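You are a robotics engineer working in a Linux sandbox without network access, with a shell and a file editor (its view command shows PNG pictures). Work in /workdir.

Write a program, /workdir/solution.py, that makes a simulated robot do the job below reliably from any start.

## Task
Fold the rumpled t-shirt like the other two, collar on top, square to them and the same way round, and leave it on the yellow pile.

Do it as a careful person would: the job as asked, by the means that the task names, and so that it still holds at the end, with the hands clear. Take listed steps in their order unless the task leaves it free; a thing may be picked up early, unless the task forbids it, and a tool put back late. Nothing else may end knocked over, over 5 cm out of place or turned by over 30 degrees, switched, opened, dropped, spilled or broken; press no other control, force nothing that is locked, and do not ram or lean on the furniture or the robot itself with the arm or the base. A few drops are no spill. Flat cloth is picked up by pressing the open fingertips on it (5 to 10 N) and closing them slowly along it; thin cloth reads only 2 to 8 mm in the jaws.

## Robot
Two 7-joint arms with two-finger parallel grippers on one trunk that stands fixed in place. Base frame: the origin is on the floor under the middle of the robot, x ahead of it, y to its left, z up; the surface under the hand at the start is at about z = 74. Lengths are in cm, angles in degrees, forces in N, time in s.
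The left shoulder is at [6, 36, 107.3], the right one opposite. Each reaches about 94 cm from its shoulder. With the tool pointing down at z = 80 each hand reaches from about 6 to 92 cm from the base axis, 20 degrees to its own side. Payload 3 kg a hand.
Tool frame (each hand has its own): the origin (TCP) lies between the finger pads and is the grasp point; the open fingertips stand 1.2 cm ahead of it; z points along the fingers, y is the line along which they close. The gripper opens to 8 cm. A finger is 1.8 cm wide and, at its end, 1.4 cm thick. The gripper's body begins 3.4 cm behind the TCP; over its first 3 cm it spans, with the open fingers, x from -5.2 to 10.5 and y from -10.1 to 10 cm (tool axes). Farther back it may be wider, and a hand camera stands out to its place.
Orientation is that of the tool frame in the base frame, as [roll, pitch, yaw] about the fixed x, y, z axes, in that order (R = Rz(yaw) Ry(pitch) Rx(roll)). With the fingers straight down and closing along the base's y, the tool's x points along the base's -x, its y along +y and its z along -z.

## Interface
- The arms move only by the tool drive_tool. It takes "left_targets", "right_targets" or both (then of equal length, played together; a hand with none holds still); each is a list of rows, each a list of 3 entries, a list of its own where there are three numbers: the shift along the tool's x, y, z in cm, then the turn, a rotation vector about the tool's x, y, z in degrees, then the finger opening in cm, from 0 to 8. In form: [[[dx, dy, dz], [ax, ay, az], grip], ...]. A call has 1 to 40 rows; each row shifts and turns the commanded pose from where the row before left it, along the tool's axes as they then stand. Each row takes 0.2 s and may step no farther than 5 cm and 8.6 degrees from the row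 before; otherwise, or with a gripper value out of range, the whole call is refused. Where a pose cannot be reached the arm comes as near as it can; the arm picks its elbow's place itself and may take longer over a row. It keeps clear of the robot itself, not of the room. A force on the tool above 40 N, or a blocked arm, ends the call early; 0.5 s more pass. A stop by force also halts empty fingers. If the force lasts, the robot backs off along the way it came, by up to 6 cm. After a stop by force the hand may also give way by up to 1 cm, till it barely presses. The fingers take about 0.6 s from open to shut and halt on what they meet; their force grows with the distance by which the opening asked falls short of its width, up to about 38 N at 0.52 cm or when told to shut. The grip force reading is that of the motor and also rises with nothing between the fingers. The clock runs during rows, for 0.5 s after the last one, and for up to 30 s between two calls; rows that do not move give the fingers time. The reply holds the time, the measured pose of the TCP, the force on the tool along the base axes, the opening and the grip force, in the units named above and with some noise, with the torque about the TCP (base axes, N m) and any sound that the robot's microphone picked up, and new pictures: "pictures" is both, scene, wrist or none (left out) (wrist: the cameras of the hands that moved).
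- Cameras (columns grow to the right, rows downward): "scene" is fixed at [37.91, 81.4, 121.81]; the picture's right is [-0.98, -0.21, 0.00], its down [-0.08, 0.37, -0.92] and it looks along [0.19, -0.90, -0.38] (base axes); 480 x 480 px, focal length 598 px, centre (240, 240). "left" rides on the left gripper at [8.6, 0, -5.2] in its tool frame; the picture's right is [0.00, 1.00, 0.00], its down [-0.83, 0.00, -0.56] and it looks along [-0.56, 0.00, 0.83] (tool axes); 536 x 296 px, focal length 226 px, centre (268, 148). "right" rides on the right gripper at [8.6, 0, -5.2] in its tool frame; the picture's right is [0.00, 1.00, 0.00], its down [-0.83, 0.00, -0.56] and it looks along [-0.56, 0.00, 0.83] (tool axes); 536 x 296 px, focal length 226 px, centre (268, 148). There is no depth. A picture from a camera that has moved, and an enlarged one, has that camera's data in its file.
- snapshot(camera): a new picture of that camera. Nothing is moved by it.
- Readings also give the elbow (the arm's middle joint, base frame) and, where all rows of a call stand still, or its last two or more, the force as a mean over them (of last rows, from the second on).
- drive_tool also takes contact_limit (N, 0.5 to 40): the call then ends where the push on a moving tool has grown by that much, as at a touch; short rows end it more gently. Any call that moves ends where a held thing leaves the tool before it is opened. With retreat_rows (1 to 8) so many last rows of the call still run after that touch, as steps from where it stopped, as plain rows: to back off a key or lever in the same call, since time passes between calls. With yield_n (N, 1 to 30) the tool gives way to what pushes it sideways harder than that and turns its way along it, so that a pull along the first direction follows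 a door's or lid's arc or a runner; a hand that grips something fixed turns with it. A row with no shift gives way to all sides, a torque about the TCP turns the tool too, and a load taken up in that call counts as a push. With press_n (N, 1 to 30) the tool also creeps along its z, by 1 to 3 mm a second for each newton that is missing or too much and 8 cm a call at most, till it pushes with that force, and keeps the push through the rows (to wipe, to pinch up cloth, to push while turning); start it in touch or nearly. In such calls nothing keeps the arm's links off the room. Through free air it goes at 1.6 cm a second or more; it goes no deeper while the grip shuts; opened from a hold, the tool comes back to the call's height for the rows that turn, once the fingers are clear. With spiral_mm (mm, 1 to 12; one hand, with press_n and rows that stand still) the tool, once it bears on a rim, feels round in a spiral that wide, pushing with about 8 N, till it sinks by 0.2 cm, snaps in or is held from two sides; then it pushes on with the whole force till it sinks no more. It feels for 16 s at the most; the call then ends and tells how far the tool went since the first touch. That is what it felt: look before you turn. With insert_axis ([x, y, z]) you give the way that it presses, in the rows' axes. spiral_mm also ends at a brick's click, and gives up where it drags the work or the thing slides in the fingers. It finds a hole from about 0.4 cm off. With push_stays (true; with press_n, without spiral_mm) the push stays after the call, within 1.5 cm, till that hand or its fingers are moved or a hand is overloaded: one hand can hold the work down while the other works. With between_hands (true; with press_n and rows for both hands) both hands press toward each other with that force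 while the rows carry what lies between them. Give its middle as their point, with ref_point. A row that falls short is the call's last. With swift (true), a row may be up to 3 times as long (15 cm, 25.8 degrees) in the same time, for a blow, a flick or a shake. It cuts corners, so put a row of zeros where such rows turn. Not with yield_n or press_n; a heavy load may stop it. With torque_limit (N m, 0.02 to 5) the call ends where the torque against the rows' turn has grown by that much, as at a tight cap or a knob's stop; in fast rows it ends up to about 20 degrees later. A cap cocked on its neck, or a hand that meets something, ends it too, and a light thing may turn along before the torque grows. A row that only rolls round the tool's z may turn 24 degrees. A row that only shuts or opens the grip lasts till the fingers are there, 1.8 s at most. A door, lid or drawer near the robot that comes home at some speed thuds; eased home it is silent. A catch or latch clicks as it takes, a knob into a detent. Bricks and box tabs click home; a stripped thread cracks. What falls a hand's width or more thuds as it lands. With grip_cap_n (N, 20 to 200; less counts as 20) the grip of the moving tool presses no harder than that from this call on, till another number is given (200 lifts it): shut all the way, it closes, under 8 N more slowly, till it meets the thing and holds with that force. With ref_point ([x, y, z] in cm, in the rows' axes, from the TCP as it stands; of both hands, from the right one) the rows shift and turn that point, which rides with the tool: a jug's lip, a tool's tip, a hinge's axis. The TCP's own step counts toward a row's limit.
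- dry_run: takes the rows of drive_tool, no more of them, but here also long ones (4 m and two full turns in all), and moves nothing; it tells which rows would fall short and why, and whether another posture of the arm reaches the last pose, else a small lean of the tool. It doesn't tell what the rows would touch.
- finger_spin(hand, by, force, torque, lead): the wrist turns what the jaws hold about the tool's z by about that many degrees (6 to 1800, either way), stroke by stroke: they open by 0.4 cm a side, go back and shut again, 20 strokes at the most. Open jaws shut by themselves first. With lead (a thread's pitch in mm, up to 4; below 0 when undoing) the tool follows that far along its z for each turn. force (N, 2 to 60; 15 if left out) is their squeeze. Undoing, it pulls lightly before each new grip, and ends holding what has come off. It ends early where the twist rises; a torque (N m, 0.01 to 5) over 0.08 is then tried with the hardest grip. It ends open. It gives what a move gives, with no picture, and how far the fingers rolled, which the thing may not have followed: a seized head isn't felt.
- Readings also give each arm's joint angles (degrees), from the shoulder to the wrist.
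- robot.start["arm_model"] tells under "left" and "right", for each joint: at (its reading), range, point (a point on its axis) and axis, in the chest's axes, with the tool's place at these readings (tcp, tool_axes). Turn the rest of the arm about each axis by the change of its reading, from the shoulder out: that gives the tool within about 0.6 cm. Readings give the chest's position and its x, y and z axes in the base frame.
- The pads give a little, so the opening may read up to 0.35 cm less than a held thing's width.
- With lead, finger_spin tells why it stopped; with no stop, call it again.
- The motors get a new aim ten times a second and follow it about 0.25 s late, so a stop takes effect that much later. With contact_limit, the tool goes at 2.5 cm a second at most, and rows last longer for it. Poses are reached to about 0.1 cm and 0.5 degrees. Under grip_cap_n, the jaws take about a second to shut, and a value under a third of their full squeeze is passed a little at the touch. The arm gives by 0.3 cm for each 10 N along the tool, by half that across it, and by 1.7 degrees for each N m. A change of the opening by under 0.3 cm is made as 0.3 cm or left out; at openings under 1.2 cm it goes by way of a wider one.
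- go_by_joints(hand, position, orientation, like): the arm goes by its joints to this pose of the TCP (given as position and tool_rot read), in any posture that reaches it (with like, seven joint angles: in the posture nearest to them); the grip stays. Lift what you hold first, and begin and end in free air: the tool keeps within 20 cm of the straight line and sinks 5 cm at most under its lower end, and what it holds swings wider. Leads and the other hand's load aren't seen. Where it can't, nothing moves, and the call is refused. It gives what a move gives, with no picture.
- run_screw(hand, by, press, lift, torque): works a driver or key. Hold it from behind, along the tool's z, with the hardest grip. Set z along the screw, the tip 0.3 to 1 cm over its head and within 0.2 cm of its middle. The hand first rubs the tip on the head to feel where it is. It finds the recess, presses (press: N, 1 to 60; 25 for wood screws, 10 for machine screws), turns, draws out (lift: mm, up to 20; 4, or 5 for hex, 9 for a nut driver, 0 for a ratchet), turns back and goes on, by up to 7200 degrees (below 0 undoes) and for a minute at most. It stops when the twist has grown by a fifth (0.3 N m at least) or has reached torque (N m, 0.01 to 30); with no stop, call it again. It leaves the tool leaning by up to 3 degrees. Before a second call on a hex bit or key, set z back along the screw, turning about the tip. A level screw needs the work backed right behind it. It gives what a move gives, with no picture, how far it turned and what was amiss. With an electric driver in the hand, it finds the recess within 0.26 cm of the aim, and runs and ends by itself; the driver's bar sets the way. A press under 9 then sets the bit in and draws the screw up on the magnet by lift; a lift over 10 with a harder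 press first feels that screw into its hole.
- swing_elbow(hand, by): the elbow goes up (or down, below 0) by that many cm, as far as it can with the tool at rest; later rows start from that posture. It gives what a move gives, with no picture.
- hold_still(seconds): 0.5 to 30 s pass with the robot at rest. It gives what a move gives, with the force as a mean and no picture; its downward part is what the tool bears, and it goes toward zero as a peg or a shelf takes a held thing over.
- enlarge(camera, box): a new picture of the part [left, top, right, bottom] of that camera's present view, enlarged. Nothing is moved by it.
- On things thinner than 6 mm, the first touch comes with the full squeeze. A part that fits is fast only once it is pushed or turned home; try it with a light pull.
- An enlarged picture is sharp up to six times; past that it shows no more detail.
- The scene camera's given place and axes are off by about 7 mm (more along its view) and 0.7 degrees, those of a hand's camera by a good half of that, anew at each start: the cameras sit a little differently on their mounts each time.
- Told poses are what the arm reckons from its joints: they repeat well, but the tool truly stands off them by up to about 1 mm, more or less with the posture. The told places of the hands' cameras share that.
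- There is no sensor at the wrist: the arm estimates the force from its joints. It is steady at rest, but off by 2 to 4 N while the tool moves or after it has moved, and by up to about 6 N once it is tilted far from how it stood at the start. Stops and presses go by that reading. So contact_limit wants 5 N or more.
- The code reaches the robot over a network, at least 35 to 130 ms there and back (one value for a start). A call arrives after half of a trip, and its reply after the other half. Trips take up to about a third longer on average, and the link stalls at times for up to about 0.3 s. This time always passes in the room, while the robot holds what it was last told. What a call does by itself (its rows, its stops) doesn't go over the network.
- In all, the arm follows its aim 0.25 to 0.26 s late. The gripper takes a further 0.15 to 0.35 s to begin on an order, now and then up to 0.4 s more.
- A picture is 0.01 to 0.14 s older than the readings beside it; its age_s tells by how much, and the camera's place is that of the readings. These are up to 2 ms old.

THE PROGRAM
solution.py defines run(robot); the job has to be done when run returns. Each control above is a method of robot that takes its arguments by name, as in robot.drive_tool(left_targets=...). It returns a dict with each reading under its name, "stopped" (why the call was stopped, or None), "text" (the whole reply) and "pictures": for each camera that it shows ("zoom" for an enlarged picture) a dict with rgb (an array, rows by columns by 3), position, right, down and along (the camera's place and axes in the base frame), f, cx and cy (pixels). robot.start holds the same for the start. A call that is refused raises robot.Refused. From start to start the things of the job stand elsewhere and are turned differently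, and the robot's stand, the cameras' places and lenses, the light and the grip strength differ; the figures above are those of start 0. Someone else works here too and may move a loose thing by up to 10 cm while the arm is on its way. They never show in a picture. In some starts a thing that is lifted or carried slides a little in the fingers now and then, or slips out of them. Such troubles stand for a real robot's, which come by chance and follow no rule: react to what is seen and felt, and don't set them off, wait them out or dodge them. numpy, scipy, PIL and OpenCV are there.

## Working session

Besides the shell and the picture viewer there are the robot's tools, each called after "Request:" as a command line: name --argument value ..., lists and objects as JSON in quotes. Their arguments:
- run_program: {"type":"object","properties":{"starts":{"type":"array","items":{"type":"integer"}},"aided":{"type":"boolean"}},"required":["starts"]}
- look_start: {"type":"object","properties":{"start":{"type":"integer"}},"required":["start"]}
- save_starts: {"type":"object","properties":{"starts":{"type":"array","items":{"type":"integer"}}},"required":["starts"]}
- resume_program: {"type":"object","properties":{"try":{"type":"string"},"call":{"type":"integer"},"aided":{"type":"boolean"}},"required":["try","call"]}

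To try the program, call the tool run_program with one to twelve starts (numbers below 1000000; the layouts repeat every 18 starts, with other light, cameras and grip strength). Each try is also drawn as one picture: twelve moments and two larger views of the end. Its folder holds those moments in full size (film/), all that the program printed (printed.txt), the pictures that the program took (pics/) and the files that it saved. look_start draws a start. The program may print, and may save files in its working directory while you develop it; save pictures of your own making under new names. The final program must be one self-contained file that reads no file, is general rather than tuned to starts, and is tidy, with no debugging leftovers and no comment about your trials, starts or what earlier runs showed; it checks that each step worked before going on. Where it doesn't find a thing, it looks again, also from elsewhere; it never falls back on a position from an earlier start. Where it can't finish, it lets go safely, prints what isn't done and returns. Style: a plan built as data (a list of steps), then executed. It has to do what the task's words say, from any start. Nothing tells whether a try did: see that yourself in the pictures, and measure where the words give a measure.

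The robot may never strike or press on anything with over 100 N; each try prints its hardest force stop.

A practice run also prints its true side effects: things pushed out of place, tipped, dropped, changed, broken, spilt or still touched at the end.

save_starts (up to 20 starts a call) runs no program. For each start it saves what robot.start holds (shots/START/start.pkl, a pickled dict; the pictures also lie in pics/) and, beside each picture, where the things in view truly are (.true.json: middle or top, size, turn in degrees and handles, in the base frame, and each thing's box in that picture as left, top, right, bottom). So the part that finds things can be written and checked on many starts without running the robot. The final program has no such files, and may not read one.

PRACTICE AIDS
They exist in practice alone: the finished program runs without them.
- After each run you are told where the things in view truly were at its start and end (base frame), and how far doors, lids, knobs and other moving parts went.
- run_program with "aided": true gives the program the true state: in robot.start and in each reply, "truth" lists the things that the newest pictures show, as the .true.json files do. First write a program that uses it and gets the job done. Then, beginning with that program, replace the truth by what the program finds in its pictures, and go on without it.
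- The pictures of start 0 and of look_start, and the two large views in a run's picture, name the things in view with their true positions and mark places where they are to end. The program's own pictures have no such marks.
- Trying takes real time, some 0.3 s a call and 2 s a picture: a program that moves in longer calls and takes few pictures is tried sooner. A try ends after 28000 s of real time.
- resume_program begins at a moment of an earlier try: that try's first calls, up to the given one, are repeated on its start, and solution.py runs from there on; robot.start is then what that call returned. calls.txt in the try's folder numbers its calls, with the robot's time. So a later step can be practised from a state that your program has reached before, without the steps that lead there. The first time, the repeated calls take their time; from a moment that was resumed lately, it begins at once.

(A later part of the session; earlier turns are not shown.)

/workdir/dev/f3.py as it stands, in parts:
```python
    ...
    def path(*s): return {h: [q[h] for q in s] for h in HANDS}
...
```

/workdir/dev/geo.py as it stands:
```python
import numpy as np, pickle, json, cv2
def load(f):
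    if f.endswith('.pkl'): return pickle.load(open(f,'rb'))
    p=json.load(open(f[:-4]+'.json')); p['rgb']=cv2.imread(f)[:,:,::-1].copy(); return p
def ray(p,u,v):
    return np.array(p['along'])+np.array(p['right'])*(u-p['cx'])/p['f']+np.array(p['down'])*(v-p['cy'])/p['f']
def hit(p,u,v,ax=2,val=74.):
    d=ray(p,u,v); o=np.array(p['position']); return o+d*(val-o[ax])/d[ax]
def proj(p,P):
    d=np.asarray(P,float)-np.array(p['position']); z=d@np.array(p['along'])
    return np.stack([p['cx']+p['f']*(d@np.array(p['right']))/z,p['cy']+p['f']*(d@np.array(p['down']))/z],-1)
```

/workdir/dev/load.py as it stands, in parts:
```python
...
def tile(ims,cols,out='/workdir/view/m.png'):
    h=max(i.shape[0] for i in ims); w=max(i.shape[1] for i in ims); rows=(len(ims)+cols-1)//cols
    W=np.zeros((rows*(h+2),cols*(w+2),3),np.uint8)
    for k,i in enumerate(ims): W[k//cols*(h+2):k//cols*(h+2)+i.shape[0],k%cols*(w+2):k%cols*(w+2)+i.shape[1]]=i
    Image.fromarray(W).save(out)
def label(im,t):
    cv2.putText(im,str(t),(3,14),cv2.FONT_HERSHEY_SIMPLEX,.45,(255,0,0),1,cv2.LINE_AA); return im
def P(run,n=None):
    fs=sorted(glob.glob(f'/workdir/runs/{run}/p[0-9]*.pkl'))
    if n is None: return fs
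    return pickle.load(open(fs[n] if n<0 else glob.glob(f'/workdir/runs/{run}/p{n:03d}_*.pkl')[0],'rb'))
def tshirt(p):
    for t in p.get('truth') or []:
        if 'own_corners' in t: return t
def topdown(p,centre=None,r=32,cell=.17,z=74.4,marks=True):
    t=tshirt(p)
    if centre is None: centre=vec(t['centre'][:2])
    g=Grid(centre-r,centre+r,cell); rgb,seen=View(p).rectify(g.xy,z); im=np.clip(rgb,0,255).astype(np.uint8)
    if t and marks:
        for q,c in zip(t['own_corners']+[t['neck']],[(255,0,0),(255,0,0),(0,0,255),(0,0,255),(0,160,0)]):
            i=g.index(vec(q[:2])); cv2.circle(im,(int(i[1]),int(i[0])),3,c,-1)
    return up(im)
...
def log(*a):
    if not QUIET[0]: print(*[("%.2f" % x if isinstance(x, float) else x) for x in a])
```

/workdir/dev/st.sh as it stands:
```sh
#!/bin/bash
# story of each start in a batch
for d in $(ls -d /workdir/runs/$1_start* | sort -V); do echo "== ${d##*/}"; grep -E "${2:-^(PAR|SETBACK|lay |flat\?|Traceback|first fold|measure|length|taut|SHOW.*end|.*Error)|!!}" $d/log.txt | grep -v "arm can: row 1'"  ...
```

```bash
cd /workdir && cat dev/peeks.py dev/halves.py dev/diag.py; grep -h GLIMPSE runs/035_start55/log.txt
```

```text
exec(open('/workdir/dev/load.py').read())
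r=sys.argv[1]; ims=[]
for l in open(f'/workdir/runs/{r}/log.txt'):
    m=re.match(r'(SHAPE|SHOW|PEEK) #(\d+) ?(.*)',l)
    if m:
        p=P(r,int(m[2]))
        if m[1]=='PEEK': im=np.ascontiguousarray(p['rgb'][:,68:468]) if p['rgb'].shape[1]>500 else cv2.resize(p['rgb'],(400,400))
        else:
            rad=float(sys.argv[3]) if len(sys.argv)>3 else 28; im=topdown(p,cell=rad/200,r=rad)
        ims.append(label(im,'#%s %s'%(m[2],m[3][:40])))
tile(ims,int(sys.argv[2]) if len(sys.argv)>2 else 4)
# halves.py RUNS : strip hem before, and packet after, the half fold
exec(open('/workdir/dev/load.py').read()); ims=[]
for run in sys.argv[1:]:
  for d in sorted(glob.glob(f'/workdir/runs/{run}_*'),key=lambda d:int(d.split('start')[1])):
    r=os.path.basename(d); step=''; peeks=[]
    for l in open(d+'/log.txt'):
        if l.startswith('STEP'): step=l[5:18]
        m=re.match(r'(SHOW|PEEK) #(\d+)',l)
        if not m: continue
        if step.startswith('fold it in h'): peeks=(peeks+[int(m[2])])[-2:]
        if step.startswith('check the si'):
            for n in peeks: ims.append(label(cv2.resize(P(r,n)['rgb'][40:296,108:428],(300,240)),'%s#%d'%(r[:3]+r[9:],n)))
            p=P(r,int(m[2])); t=tshirt(p); c=np.array(t['corners'])[:,:2].mean(0)
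            ims.append(label(topdown(p,centre=c,r=15,cell=.125,z=75.5),'#%s top %.1f'%(m[2],t['top_z'])))
tile(ims,6)
# diag.py : every first overview after a spread, with the fitted shape
import sys; sys.argv=sys.argv[:1]+sys.argv[1:]
exec(open('/workdir/dev/load.py').read()); QUIET[0]=1
from multiprocessing import Pool
def cases(runs):
    for run in runs:
      for d in sorted(glob.glob(f'/workdir/runs/{run}_*'),key=lambda d:int(d.split('start')[1])):
        r=os.path.basename(d); L=open(d+'/log.txt').read().split('\n'); fresh=False; lens=[]
        for l in L:
            if l.startswith('STEP spread'): fresh=True; lens=[]
            if l.startswith('length'): lens.append('%.0f'%float(l.split()[1]))
            m=re.match(r'SHOW #(\d+) \d',l)
            if m and fresh: fresh=False; yield r,int(m[1]),lens
def one(c):
    r,n,lens=c; j=mkjob(r,n); p=P(r,n); s=j.shirt_in(View(p)); sh=find_shape(s)
    G,im=canvas(p,s.points.mean(0),30,.2); dots(im,G,sh.world(densely(PATTERN,.7)),(0,0,255))
    t=tshirt(p)
    for q,c in zip(t['own_corners']+[t['neck']],[(255,0,0),(255,0,0),(0,200,255),(0,200,255),(0,160,0)]): dots(im,G,q[:2],c,3)
    hem=find_hem(s); fu=hem and is_face_up(s,hem)
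    try:
        hs,turn=choose_holds(s,hem,fu); txt='%s%s'%(hs.up,'T'*turn)
        for h in HANDS: dots(im,G,hs.places[h],(0,0,0),3)
    except Undone: txt='none'
    return label(up(im[50:-50]),'%s#%d %s %.2f %s'%(r.replace('_start','/')[1:],n,','.join(lens),sh.match,txt))
if __name__=='__main__':
    with Pool(8) as p: ims=p.map(one,list(cases(sys.argv[1:])))
    tile(ims,6)
GLIMPSE #81 sleeve left
GLIMPSE #104 sleeve right
GLIMPSE #116 half0 left
GLIMPSE #117 half0 right
GLIMPSE #119 half1 left
GLIMPSE #120 half1 right
GLIMPSE #122 half2 left
GLIMPSE #123 half2 right
GLIMPSE #160 side left
```

```bash
cd /workdir && cat > dev/glimpse.py <<'E'
# glimpse.py RUN regex hand starts : GLIMPSE pictures + following overview
exec(open('/workdir/dev/load.py').read()); ims=[]
run,pat,hand=sys.argv[1:4]; per=0
for s in sys.argv[4].split(','):
    r=f'{run}_start{s}'; want=False; row=[]
    for l in open(f'/workdir/runs/{r}/log.txt'):
        if l.startswith('PAR'): par=l[4:].strip()
        m=re.match(r'GLIMPSE #(\d+) (\S+) (\S+)',l)
        if m and re.match(pat,m[2]) and re.match(hand,m[3]):
            row.append(label(cv2.resize(P(r,int(m[1]))['rgb'][20:296,88:448],(330,253)),f's{s} {m[2]} {m[3][0]}')); want=True
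        m=re.match(r'SHOW #(\d+)',l)
        if m and want:
            p=P(r,int(m[1])); t=tshirt(p); c=np.array(t['corners'])[:,:2].mean(0)
            row.append(label(topdown(p,centre=c,r=15,cell=.119,z=75.5),'top %.1f %s'%(t['top_z'],par[-10:]))); want=False; break
    ims+=row; per=max(per,len(row))
tile(ims,per)
E
python3 dev/glimpse.py 035 half left 54,55,56,61,64,71 ; ls runs | grep 035
```

```text
035_start54
035_start55
035_start56
035_start57
035_start58
035_start60
035_start61
035_start63
035_start64
035_start68
035_start69
035_start71
```

View /workdir/view/m.png

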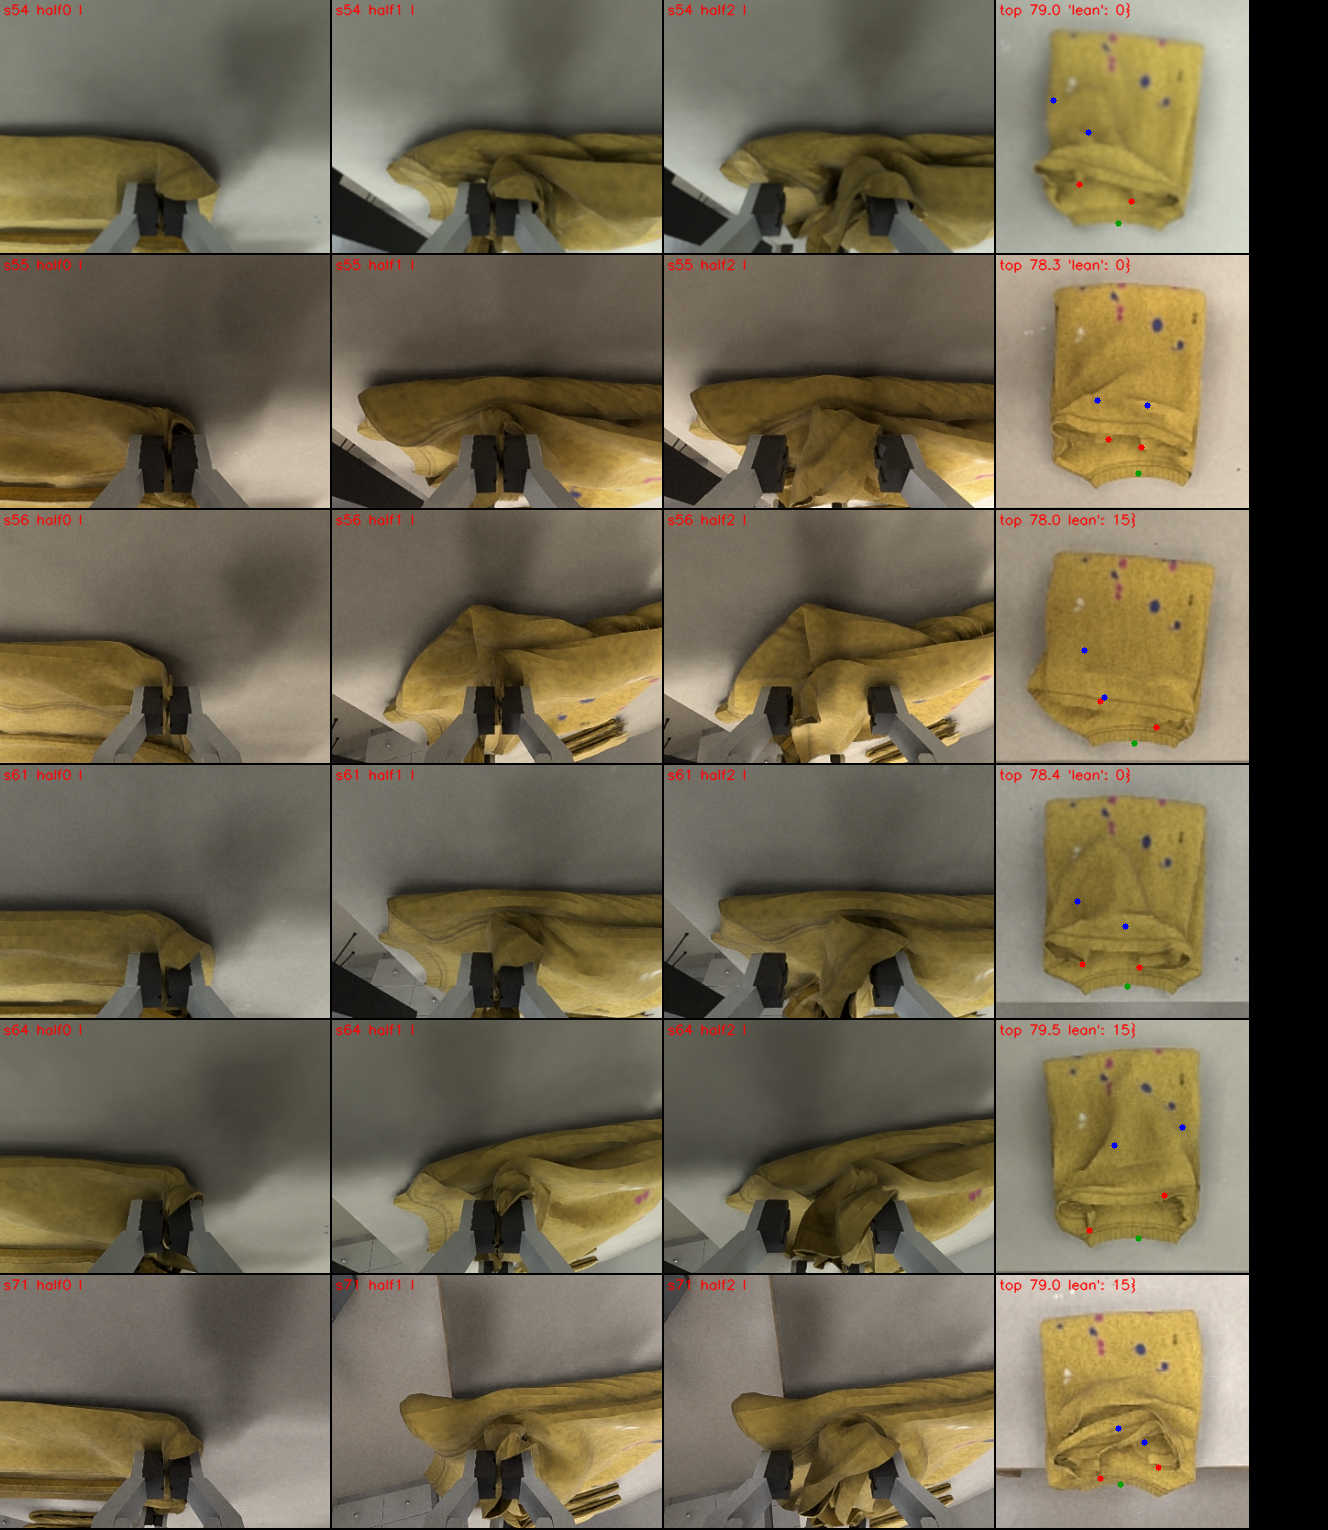

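```bash
cd /workdir && cat > dev/sides.py <<'E'
exec(open('/workdir/dev/load.py').read()); ims=[]
for d in sorted(glob.glob(f'/workdir/runs/{sys.argv[1]}_*'),key=lambda d:int(d.split('start')[1])):
    r=os.path.basename(d); L=open(d+'/log.txt').read()
    m=re.findall(r'GLIMPSE #(\d+) side',L)
    if m:
        p=P(r,int(m[-1])); t=tshirt(p)
        ims.append(label(cv2.resize(p['rgb'][20:230,128:408],(440,330),interpolation=cv2.INTER_CUBIC),'%s top %.1f'%(r,t['top_z']-78.2)))
print(t)
tile(ims,3)
E
python3 dev/sides.py 035; grep -h PAT runs/035_*/log.txt | tr '\n' ';'
```

```text
{'name': 'yellow t-shirt', 'centre': [63.4, -32.5, 79.5], 'corners': [[53.8, -41.1, 80.0], [75.3, -39.9, 78.3], [76.7, -25.4, 78.3], [55.6, -22.8, 78.9]], 'top_z': 82.6, 'own_corners': [[69.9, -25.6, 78.8], [67.9, -38.7, 78.3], [69.2, -32.8, 78.8], [70.9, -31.6, 79.0]], 'lies_open': 0.3, 'neck': [75.0, -34.3, 78.3]}
PAT 3 0 1.25;PAT -7 0 0.93;PAT 3 0 1.35;PAT 3 0 1.16;PAT -7 0 1.01;PAT 3 0 1.18;PAT 3 0 1.12;PAT -7 0 0.97;PAT 3 0 1.16;PAT 3 0 1.04;PAT -7 0 0.98;PAT 3 0 1.16;PAT 3 0 1.00;PAT -7 0 0.94;PAT 3 0 0.98;PAT 3 0 1.20;PAT -7 0 0.98;PAT 3 0 1.21;
```

View /workdir/view/m.png

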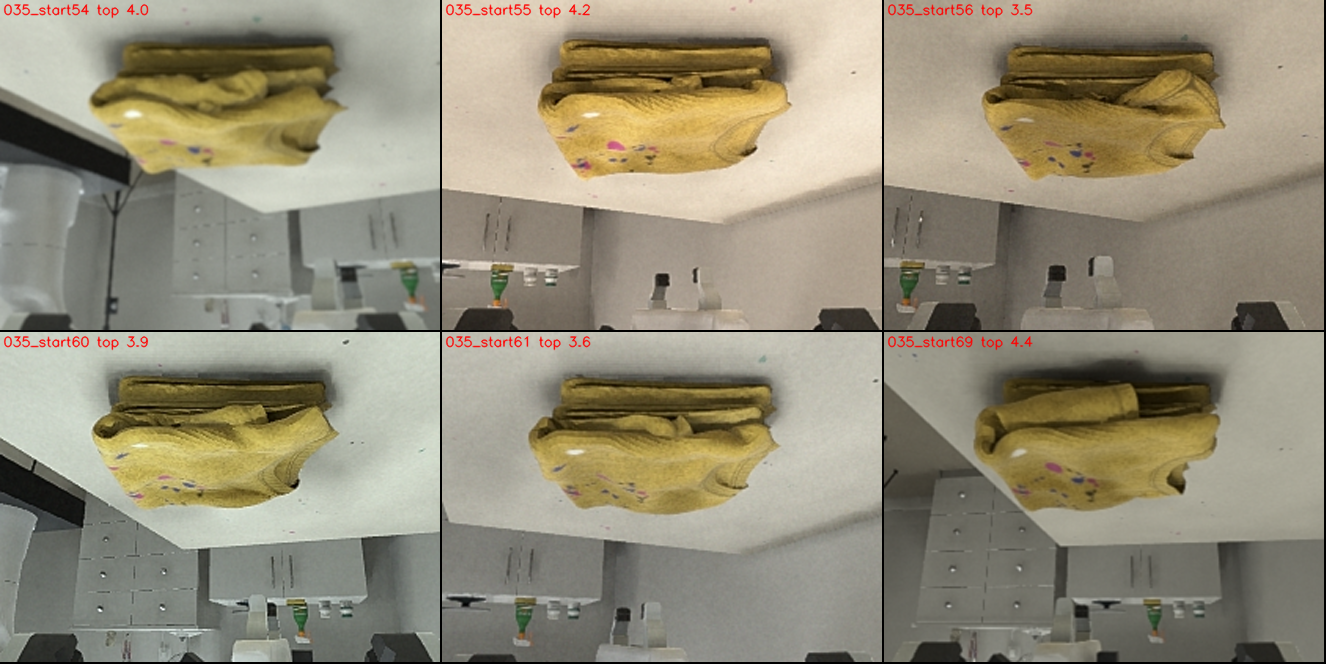

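```bash
cd /workdir && python3 dev/diag.py 035 && W=150 dev/st.sh 035 'SETBACK|^lay |time' | cut -c1-150
```

```text
== 035_start54
lay [1. 0.]  turn -24.2 to [39. 13.] 0
lay [-1.  0.]  turn -3.5 to [32.1 13. ] 0
lay [-1.  0.]  turn 0.0 to [32.1 13. ] 0
== 035_start55
lay [1. 0.]  turn -27.7 to [39.  12.5] 0
lay [-1.  0.]  turn 0.4 to [32.7 12.5] 0
== 035_start56
lay [1. 0.]  turn -27.1 to [40.2  0.2] 0
lay [-1.  0.]  turn -1.3 to [36.9  0.2] 0
== 035_start57
SETBACK #18 Setback('the right hand does not hold the shirt')
SETBACK #30 Setback('the left hand does not hold the shirt')
SETBACK #39 Setback('the fingers met nothing')
SETBACK #47 Setback('a move did not arrive: out of reach')
SETBACK #55 Setback('a move did not arrive: out of reach')
SETBACK #63 Setback('a move did not arrive: out of reach')
SETBACK #71 Setback('a move did not arrive: out of reach')
== 035_start58
SETBACK #44 Undone('the shirt offers no good hold')
lay [1. 0.]  turn -28.8 to [45.   0.3] 0
lay [-1.  0.]  turn 7.6 to [58. -8.] 90
SETBACK #102 Setback('a move did not arrive: out of reach')
SETBACK #111 Undone('the shirt offers no good hold')
== 035_start60
lay [0. 1.]  turn -18.1 to [23.  -1.7] 0
lay [-1.  0.]  turn -86.1 to [28.1 15.3] 0
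== 035_start61
lay [1. 0.]  turn -31.2 to [40.2 11.7] 0
lay [-1.  0.]  turn -4.9 to [34.9 11.7] 0
== 035_start63
SETBACK #13 Setback('a move did not arrive: row 9 (left hand): the held thing left the tool')
lay [1. 0.]  turn -34.7 to [45.   5.7] 0
lay [-1.  0.]  turn -5.4 to [39.7  5.7] 0
SETBACK #118 Undone('the shirt lies out of reach')
== 035_start64
SETBACK #35 Undone('the shirt offers no good hold')
lay [-1.  0.]  turn -1.6 to [32.1  0.4] 0
lay [-1.  0.]  turn 0.4 to [32.1  0.4] 0
lay [1. 0.]  turn 0.2 to [39.   0.4] 0
lay [-1.  0.]  turn 2.0 to [32.1  0.4] 0
lay [-1.  0.]  turn 3.0 to [32.1  0.4] 0
== 035_start68
SETBACK #57 Undone('the shirt offers no good hold')
lay [1. 0.]  turn -28.6 to [39.  16.7] 0
lay [-1.  0.]  turn -1.7 to [26.3 16.7] 0
SETBACK #154 Undone('time')
== 035_start69
lay [1. 0.]  turn -32.3 to [50.6  4.1] 0
lay [-1.  0.]  turn -4.1 to [41.3  4.1] 0
== 035_start71
lay [1. 0.]  turn -23.7 to [50.2  3.9] 0
lay [-1.  0.]  turn -9.6 to [40.9  3.9] 0
lay [-1.  0.]  turn 0.9 to [40.9  3.9] 0
lay [ 0. -1.]  turn 99.6 to [37.8 25.2] 0
lay [1. 0.]  turn -64.5 to [63.2 -8. ] 90
lay [-1.  0.]  turn 92.1 to [40.9  3.9] 0
```

View /workdir/view/m.png

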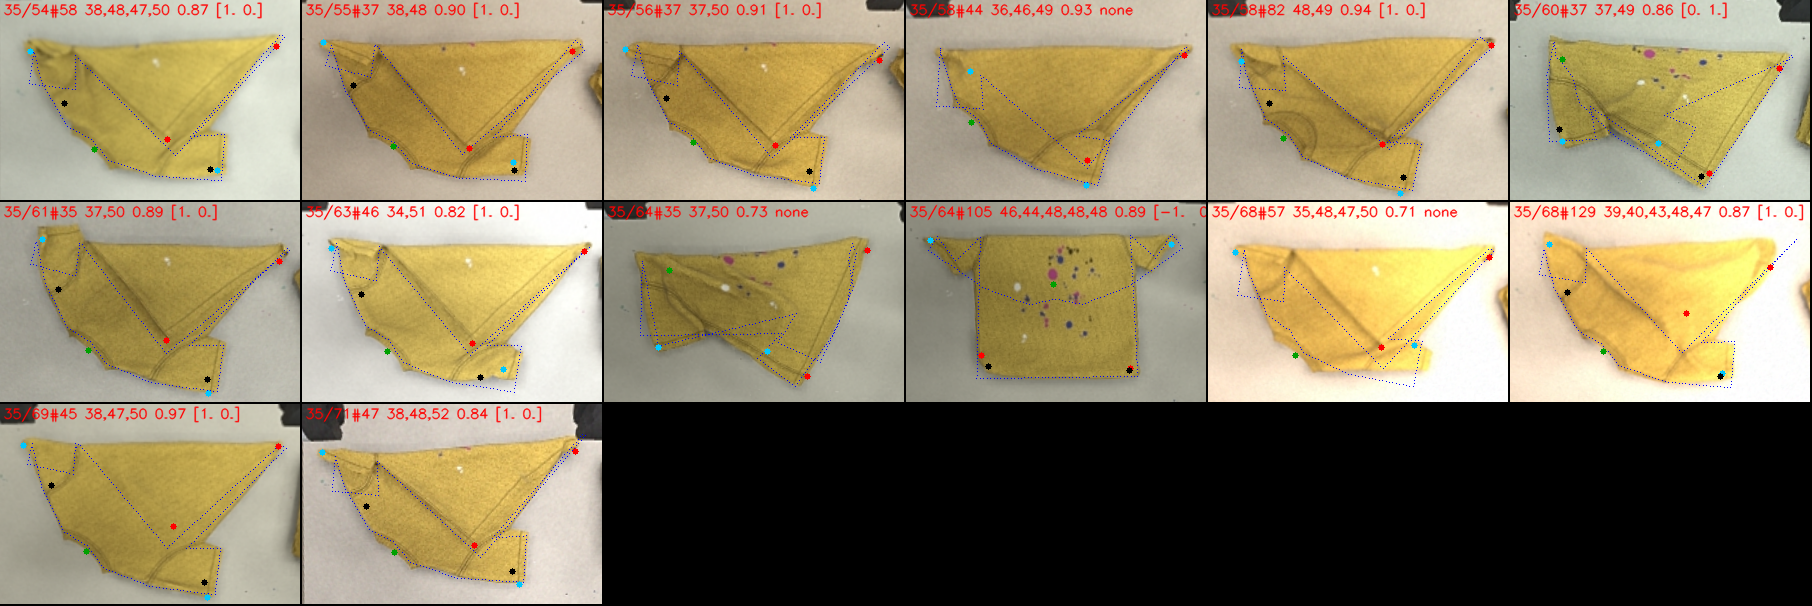

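```bash
cd /workdir && for d in runs/035_start{54,55,56,60,61,64,69,71} runs/034_start*; do echo "$d: $(awk '/STEP fold it in half/{f=1} /STEP check the size/{f=0} f && /edge shift|touch|hold #/' $d/log.txt | head -3 | sed 's/array//g; s/\[[0-9.-]*, [0-9.-]*, \([0-9.]*\)\]/z\1/g' | tr '\n' ' ' | tr -s ' ' | cut -c1-260) $(grep -A3 'STEP check the size' $d/log.txt | grep -o 'top [0-9.]*' | head -1)"; done; python3 dev/halves.py 034
```

```text
runs/035_start54: edge shift [([-0.6, 0.6]), ([1.1, 0.7])] touch #149 t 235.70 l z75.83 Fz0.7 w4.37 g0.1 r z75.87 Fz1.7 w4.37 g0.1 hold #150 t 238.10 l z77.05 Fz-0.9 w0.27 g11.2 r z77.05 Fz1.4 w0.27 g9.1  top 79.00
runs/035_start55: edge shift [([-1.7, 1.2]), ([0., 0.])] touch #114 t 181.70 l z75.67 Fz1.1 w4.38 g0.0 r z75.71 Fz3.4 w4.38 g0.0 hold #115 t 184.20 l z76.92 Fz0.2 w0.32 g11.7 r z77.01 Fz3.2 w0.28 g9.5  top 78.30
runs/035_start56: edge shift [([-0.2, 0. ]), ([ 1.2, -0.7])] touch #115 t 181.70 l z75.86 Fz-1.7 w4.37 g0.1 r z75.86 Fz3.6 w4.39 g0.1 hold #116 t 184.20 l z77.1 Fz-2.3 w0.34 g7.4 r z76.99 Fz0.5 w0.31 g10.2  top 78.00
runs/035_start60: edge shift [([-0.5, 0.9]), ([0. , 0.8])] touch #117 t 190.10 l z75.74 Fz-0.4 w4.37 g0.1 r z75.76 Fz1.4 w4.35 g0.0 hold #118 t 193.30 l z76.96 Fz-1.0 w0.36 g32.2 r z77.02 Fz-0.7 w0.39 g10.0  top 78.40
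runs/035_start61: edge shift [([-0.5, 0.6]), ([0.5, 0.1])] touch #112 t 181.70 l z75.78 Fz0.9 w4.4 g0.0 r z75.94 Fz2.3 w4.37 g0.4 hold #113 t 184.20 l z77.01 Fz-0.7 w0.3 g12.7 r z77.18 Fz-0.5 w0.26 g11.6  top 78.40
runs/035_start64: edge shift [([0.5, 0. ]), ([0.3, 0.2])] touch #219 t 352.50 l z75.73 Fz1.1 w4.39 g0.0 r z75.93 Fz2.8 w4.4 g0.3 hold #220 t 355.70 l z76.98 Fz-0.9 w0.31 g7.4 r z77.23 Fz-1.1 w0.39 g9.0  top 79.50
runs/035_start69: edge shift [([-0.6, 0.7]), ([-0.9, -1.8])] touch #120 t 197.30 l z75.75 Fz1.7 w4.37 g0.0 r z75.95 Fz1.7 w4.41 g0.1 hold #121 t 199.90 l z77.08 Fz0.8 w0.34 g33.6 r z77.11 Fz1.7 w0.3 g32.8  top 78.40
runs/035_start71: edge shift [([0.3, 0.1]), ([-1.5, -2.5])] touch #187 t 361.80 l z75.97 Fz2.3 w4.38 g0.1 r z75.89 Fz1.5 w4.39 g0.4 hold #188 t 364.40 l z77.14 Fz0.7 w0.31 g4.9 r z77.07 Fz1.3 w0.21 g23.3  top 79.00
runs/034_start36: edge shift [([0.6, 0.4]), ([1.5, 0.2])] touch #104 t 180.40 l z75.79 Fz2.7 w4.36 g0.0 r z76.2 Fz1.8 w4.37 g0.2 edge shift [([0.3, 0.6]), ([1.5, 0.1])]  top 78.00
runs/034_start39: edge shift [([ 0.5, -0.4]), ([0.4, 0.3])] touch #134 t 218.00 l z75.82 Fz0.1 w4.35 g0.0 r z75.77 Fz2.9 w4.38 g0.1 hold #135 t 220.60 l z76.99 Fz-1.4 w0.32 g10.1 r z76.96 Fz0.3 w0.29 g7.4  
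runs/034_start41: edge shift [([1. , 1.1]), ([ 1.1, -0.1])] touch #120 t 197.20 l z75.71 Fz2.9 w4.39 g0.1 r z75.73 Fz1.4 w4.37 g0.0 hold #121 t 200.30 l z76.9 Fz-0.2 w0.34 g9.8 r z76.91 Fz0.6 w0.4 g21.1  top 78.60
runs/034_start43:  
runs/034_start44:  
runs/034_start46: edge shift [([ 0.1, -0.7]), ([0.7, 0.1])] touch #103 t 176.90 l z75.79 Fz1.4 w4.38 g0.1 r z75.81 Fz1.0 w4.36 g0.1 hold #104 t 180.10 l z77.03 Fz-0.5 w0.22 g15.0 r z77.1 Fz-0.7 w0.24 g18.2  top 78.80
runs/034_start47: edge shift [([ 0.8, -0.1]), ([ 0.5, -0.7])] touch #137 t 235.40 l z75.9 Fz1.2 w4.38 g0.0 r z75.97 Fz1.8 w4.38 g0.0 hold #138 t 237.90 l z77.1 Fz-0.9 w0.24 g42.1 r z77.08 Fz-0.4 w0.22 g41.9  top 78.00
runs/034_start48:  
runs/034_start49: edge shift [([0.5, 0.5]), ([ 0.2, -1.6])] touch #112 t 172.50 l z75.92 Fz1.3 w4.4 g0.1 r z75.87 Fz2.4 w4.37 g0.0 hold #113 t 175.00 l z77.16 Fz-1.4 w0.32 g11.5 r z77.09 Fz0.5 w0.3 g13.2  top 78.20
runs/034_start50:  
runs/034_start51: edge shift [([1.1, 0.4]), ([-1.4, -2.1])] touch #113 t 191.80 l z75.79 Fz0.8 w4.38 g0.0 r z75.87 Fz1.4 w4.38 g0.1 hold #114 t 194.40 l z77.04 Fz0.1 w0.24 g16.8 r z77.09 Fz-1.8 w0.17 g10.7  top 78.50
runs/034_start52:  
```

View /workdir/view/m.png

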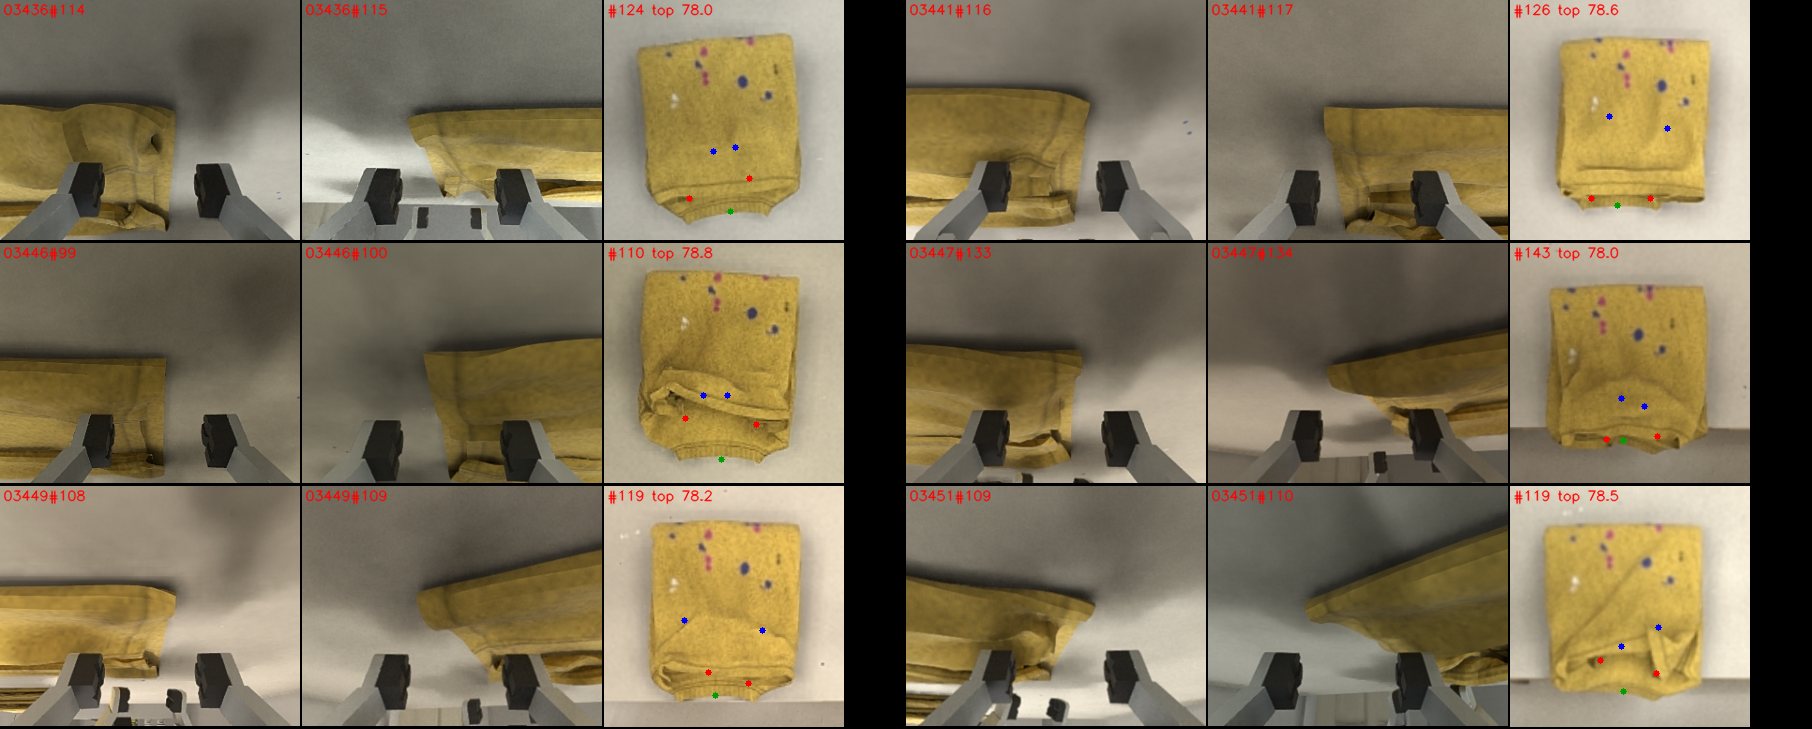

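```bash
cd /workdir && sed -n '/lay \[-1/,/SETBACK #102/p' runs/035_start58/log.txt | cut -c1-330 | tail -12; echo; grep -n -B14 'SETBACK #118' runs/035_start63/log.txt | cut -c1-260; for s in 54 64 68 71; do echo s$s; grep -E 'flat\?|ready|^lay|shape hem' runs/035_start$s/log.txt | cut -c1-130; done
```

```text
lay [-1.  0.] {'left': array([ 1.1, 11.7]), 'right': array([  1., -12.])} {'left': array([47.4, 14.1]), 'right': array([50.5, -9.3])} {'left': -82.00000000000001, 'right': 98.0} turn 7.65 to [58. -8.] 90
   TRUE #96 [[49.0, -9.4, 74.2], [46.6, 13.2, 74.2], [72.4, 26.6, 74.1], [74.9, -11.9, 74.6]] neck [79.7, 12.2, 76.4] open 0.74 top 76.90
PEEK #96 left
   TRUE #97 [[49.0, -9.4, 74.2], [46.6, 13.2, 74.2], [72.4, 26.6, 74.1], [74.9, -11.9, 74.6]] neck [79.7, 12.2, 76.4] open 0.74 top 76.90
PEEK #97 right
edge shift [array([-1.1,  0.5]), array([-0.6,  0.3])]
   touch #100 t 169.70 l [45.94, 14.52, 75.54] Fz1.2 w3.98 g0.1 r [49.5, -9.06, 75.42] Fz1.9 w4.0 g0.0
   hold #101 t 172.20 l [47.89, 14.84, 76.78] Fz0.0 w0.23 g16.2 r [51.44, -8.83, 76.82] Fz-1.3 w0.29 g13.3
   !! #102 ['left hand out of reach, approached as far as the arm can: row 12 (row 12: the arm would meet the other arm; short by 3.4 cm and 8.0 degrees)']
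SETBACK #102 Setback('a move did not arrive: out of reach')

104-   hold #102 t 176.30 l [57.14, 65.43, 92.08] Fz-0.3 w3.96 g0.0 r [51.31, 28.14, 76.85] Fz1.0 w0.23 g27.3
105-   TRUE #105 [[82.3, 22.4, 74.8], [83.3, 4.3, 75.5], [51.0, 13.9, 75.7], [49.1, 16.5, 82.7]] neck [40.5, 7.3, 74.3] open 0.65 top 83.10
106-PEEK #105 left
107-edge shift [array([0. , 0.5])]
108-   touch #107 t 183.60 l [81.21, 21.8, 75.4] Fz1.7 w3.96 g0.0 r [50.94, 16.2, 82.96] Fz1.1 w0.23 g26.5
109-   hold #108 t 186.10 l [81.06, 19.81, 76.79] Fz-1.4 w0.29 g10.0 r [50.94, 16.2, 82.96] Fz1.2 w0.23 g27.2
110-   hold #109 t 188.40 l [81.57, 11.46, 76.73] Fz-1.4 w0.29 g10.5 r [50.4, 4.73, 76.66] Fz1.6 w0.23 g27.1
111-   TRUE #114 [[82.6, 9.6, 75.4], [83.4, 5.0, 75.5], [51.1, 13.2, 75.6], [48.6, 5.2, 77.3]] neck [40.5, 7.3, 74.2] open 0.51 top 77.90
112-GLIMPSE #114 sleeve right
113-STEP check the width #116 197.60
114-   TRUE #118 [[82.6, 9.6, 75.3], [83.4, 5.0, 75.5], [51.1, 13.3, 75.5], [49.7, 3.7, 76.3]] neck [40.5, 7.3, 74.2] open 0.51 top 77.00
115-SHOW #118 200.90
116-measure -1.18 [44.1 17.8] width 17.41 sides [-0.2 -0.3] [0.3 0.2]
117-STEP fold it in half #118 200.90
118:SETBACK #118 Undone('the shirt lies out of reach')
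s54
shape hem None None up None
lay [1. 0.] {'left': array([39.1,  8.6]), 'right': array([ 30.8, -22.3])} {'left': array([55.5, 31. ]), 'right': array([42.4,  1.8
shape hem [40.6 11.1] 0 up True
lay [-1.  0.] {'left': array([ 2.6, 12.5]), 'right': array([  1. , -13.3])} {'left': array([43.2, 23.6]), 'right': array([41.6, -2
shape hem [73.8 12.2] 180 up False
flat? [ 58.8  78.6 100. ] [47.8 45.1]
lay [-1.  0.] {'left': array([  1. , -12.2]), 'right': array([ 1. , 14.2])} {'left': array([72.8, 24.4]), 'right': array([72.8, -2
shape hem [76.1 14.1] 176 up False
flat? [100. 100. 100.] [57.7 14.6]
ready? [1.9 1.1] -4.17 tips [ 4.7 -4.9] neck [array([42.5, -0.1])] short [-7.395726490474793, -0.3601884409470557]
s64
shape hem None None up None
shape hem [40.2 -0.8] 0 up True
lay [-1.  0.] {'left': array([ 2. , 13.8]), 'right': array([  1.2, -14.4])} {'left': array([42.2, 13. ]), 'right': array([ 41.4, -
shape hem [75.   2.4] 182 up False
flat? [100. 100.   0.] [55.7 69.9]
lay [-1.  0.] {'left': array([  0.6, -13.5]), 'right': array([ 1.3, 13.6])} {'left': array([74. , 15.9]), 'right': array([ 74.2, -
shape hem [73.7  1. ] 176 up False
flat? [100.   97.6   0. ] [54.7 33.8]
lay [1. 0.] {'left': array([ 36.2, -15.2]), 'right': array([30.8, 22.3])} {'left': array([43.5, 20. ]), 'right': array([ 43.7, -17
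shape hem [38.6 -0.8] 0 up True
lay [-1.  0.] {'left': array([ 1.8, 14.4]), 'right': array([  2.8, -13.4])} {'left': array([40.4, 13.6]), 'right': array([ 41.4, -
shape hem [73.9  1.8] 186 up False
flat? [94.1 85.7 65.4] [28.6 38.1]
lay [-1.  0.] {'left': array([  0. , -14.1]), 'right': array([ 1.4, 12.8])} {'left': array([72.4, 15.8]), 'right': array([ 73.8, -
shape hem [75.7  0.5] 182 up False
flat? [ 91.2  97.6 100. ] [27.  43.2]
ready? [ 1. -0.] 1.78 tips [ 5.6 -4.6] neck [array([42.5,  0.7])] short [-4.719528047268184, -4.075638217836968]
s68
shape hem None None up None
shape hem None None up None
lay [1. 0.] {'left': array([ 37.9, -11.8]), 'right': array([30.8, 22.3])} {'left': array([52.8, 39.7]), 'right': array([36.1,  9.1
shape hem [41. 22.] 0 up True
lay [-1.  0.] {'left': array([ 1.6, 12.6]), 'right': array([  0.8, -13. ])} {'left': array([42.6, 34.6]), 'right': array([41.8,  9
shape hem [68.9 14.9] 178 up False
flat? [100.  100.   65.4] [21.4 19. ]
s71
shape hem None None up None
lay [1. 0.] {'left': array([39.1, -8.6]), 'right': array([30.8, 22.3])} {'left': array([67.9, 26.3]), 'right': array([55.1, -3. ])
shape hem [52.   6.2] 356 up True
lay [-1.  0.] {'left': array([ 3.2, 10.2]), 'right': array([  0.9, -12.8])} {'left': array([55.8, 16.1]), 'right': array([52. , -6
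shape hem [81.8  6. ] 180 up False
flat? [ 97.  50. 100.] [50.9  0. ]
lay [-1.  0.] {'left': array([  1.2, -12.8]), 'right': array([ 0.8, 12.2])} {'left': array([80.6, 18.8]), 'right': array([81. , -6
shape hem [85.  4.] 180 up False
flat? [ 97.1  59.5 100. ] [14.2  2.4]
lay [ 0. -1.] {'left': array([  2. , -14.7]), 'right': array([ 30.8, -22.3])} {'left': array([ 52.3, -14.1]), 'right': array([81.6
shape hem [ 75.9 -12.7] 116 up True
lay [1. 0.] {'left': array([ 36.2, -15.2]), 'right': array([37.9, 11.8])} {'left': array([72.7, 25.8]), 'right': array([48.3, 14.2
shape hem [63.8 -7.8] 92 up True
lay [-1.  0.] {'left': array([ 1. , 12.8]), 'right': array([  1.1, -13.2])} {'left': array([50.9, -7.2]), 'right': array([76.9, -6
shape hem [83.1  4.6] 182 up False
flat? [100. 100. 100.] [27.6 32.2]
ready? [-0.2  0.8] 3.15 tips [4.3 3.4] neck [array([39.7, -0.8])] short [-0.09804519016665836, -0.4987598104376332]
```

```bash
cd /workdir && cat > dev/lays.py <<'E'
# lays.py RUN starts : overviews during lay_flat
exec(open('/workdir/dev/load.py').read()); ims=[]
for s in sys.argv[2].split(','):
    r=f'{sys.argv[1]}_start{s}'; step=''
    for l in open(f'/workdir/runs/{r}/log.txt'):
        if l.startswith('STEP'): step=l[5:18]
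        m=re.match(r'SHOW #(\d+) \d',l)
        if m and step.startswith('lay it flat'):
            ims.append(label(topdown(P(r,int(m[1])),cell=.23,r=31),'s%s #%s'%(s,m[1])))
tile(ims,6)
E
python3 dev/lays.py 035 54,58,64,68,71
```

```text
(no output)
```

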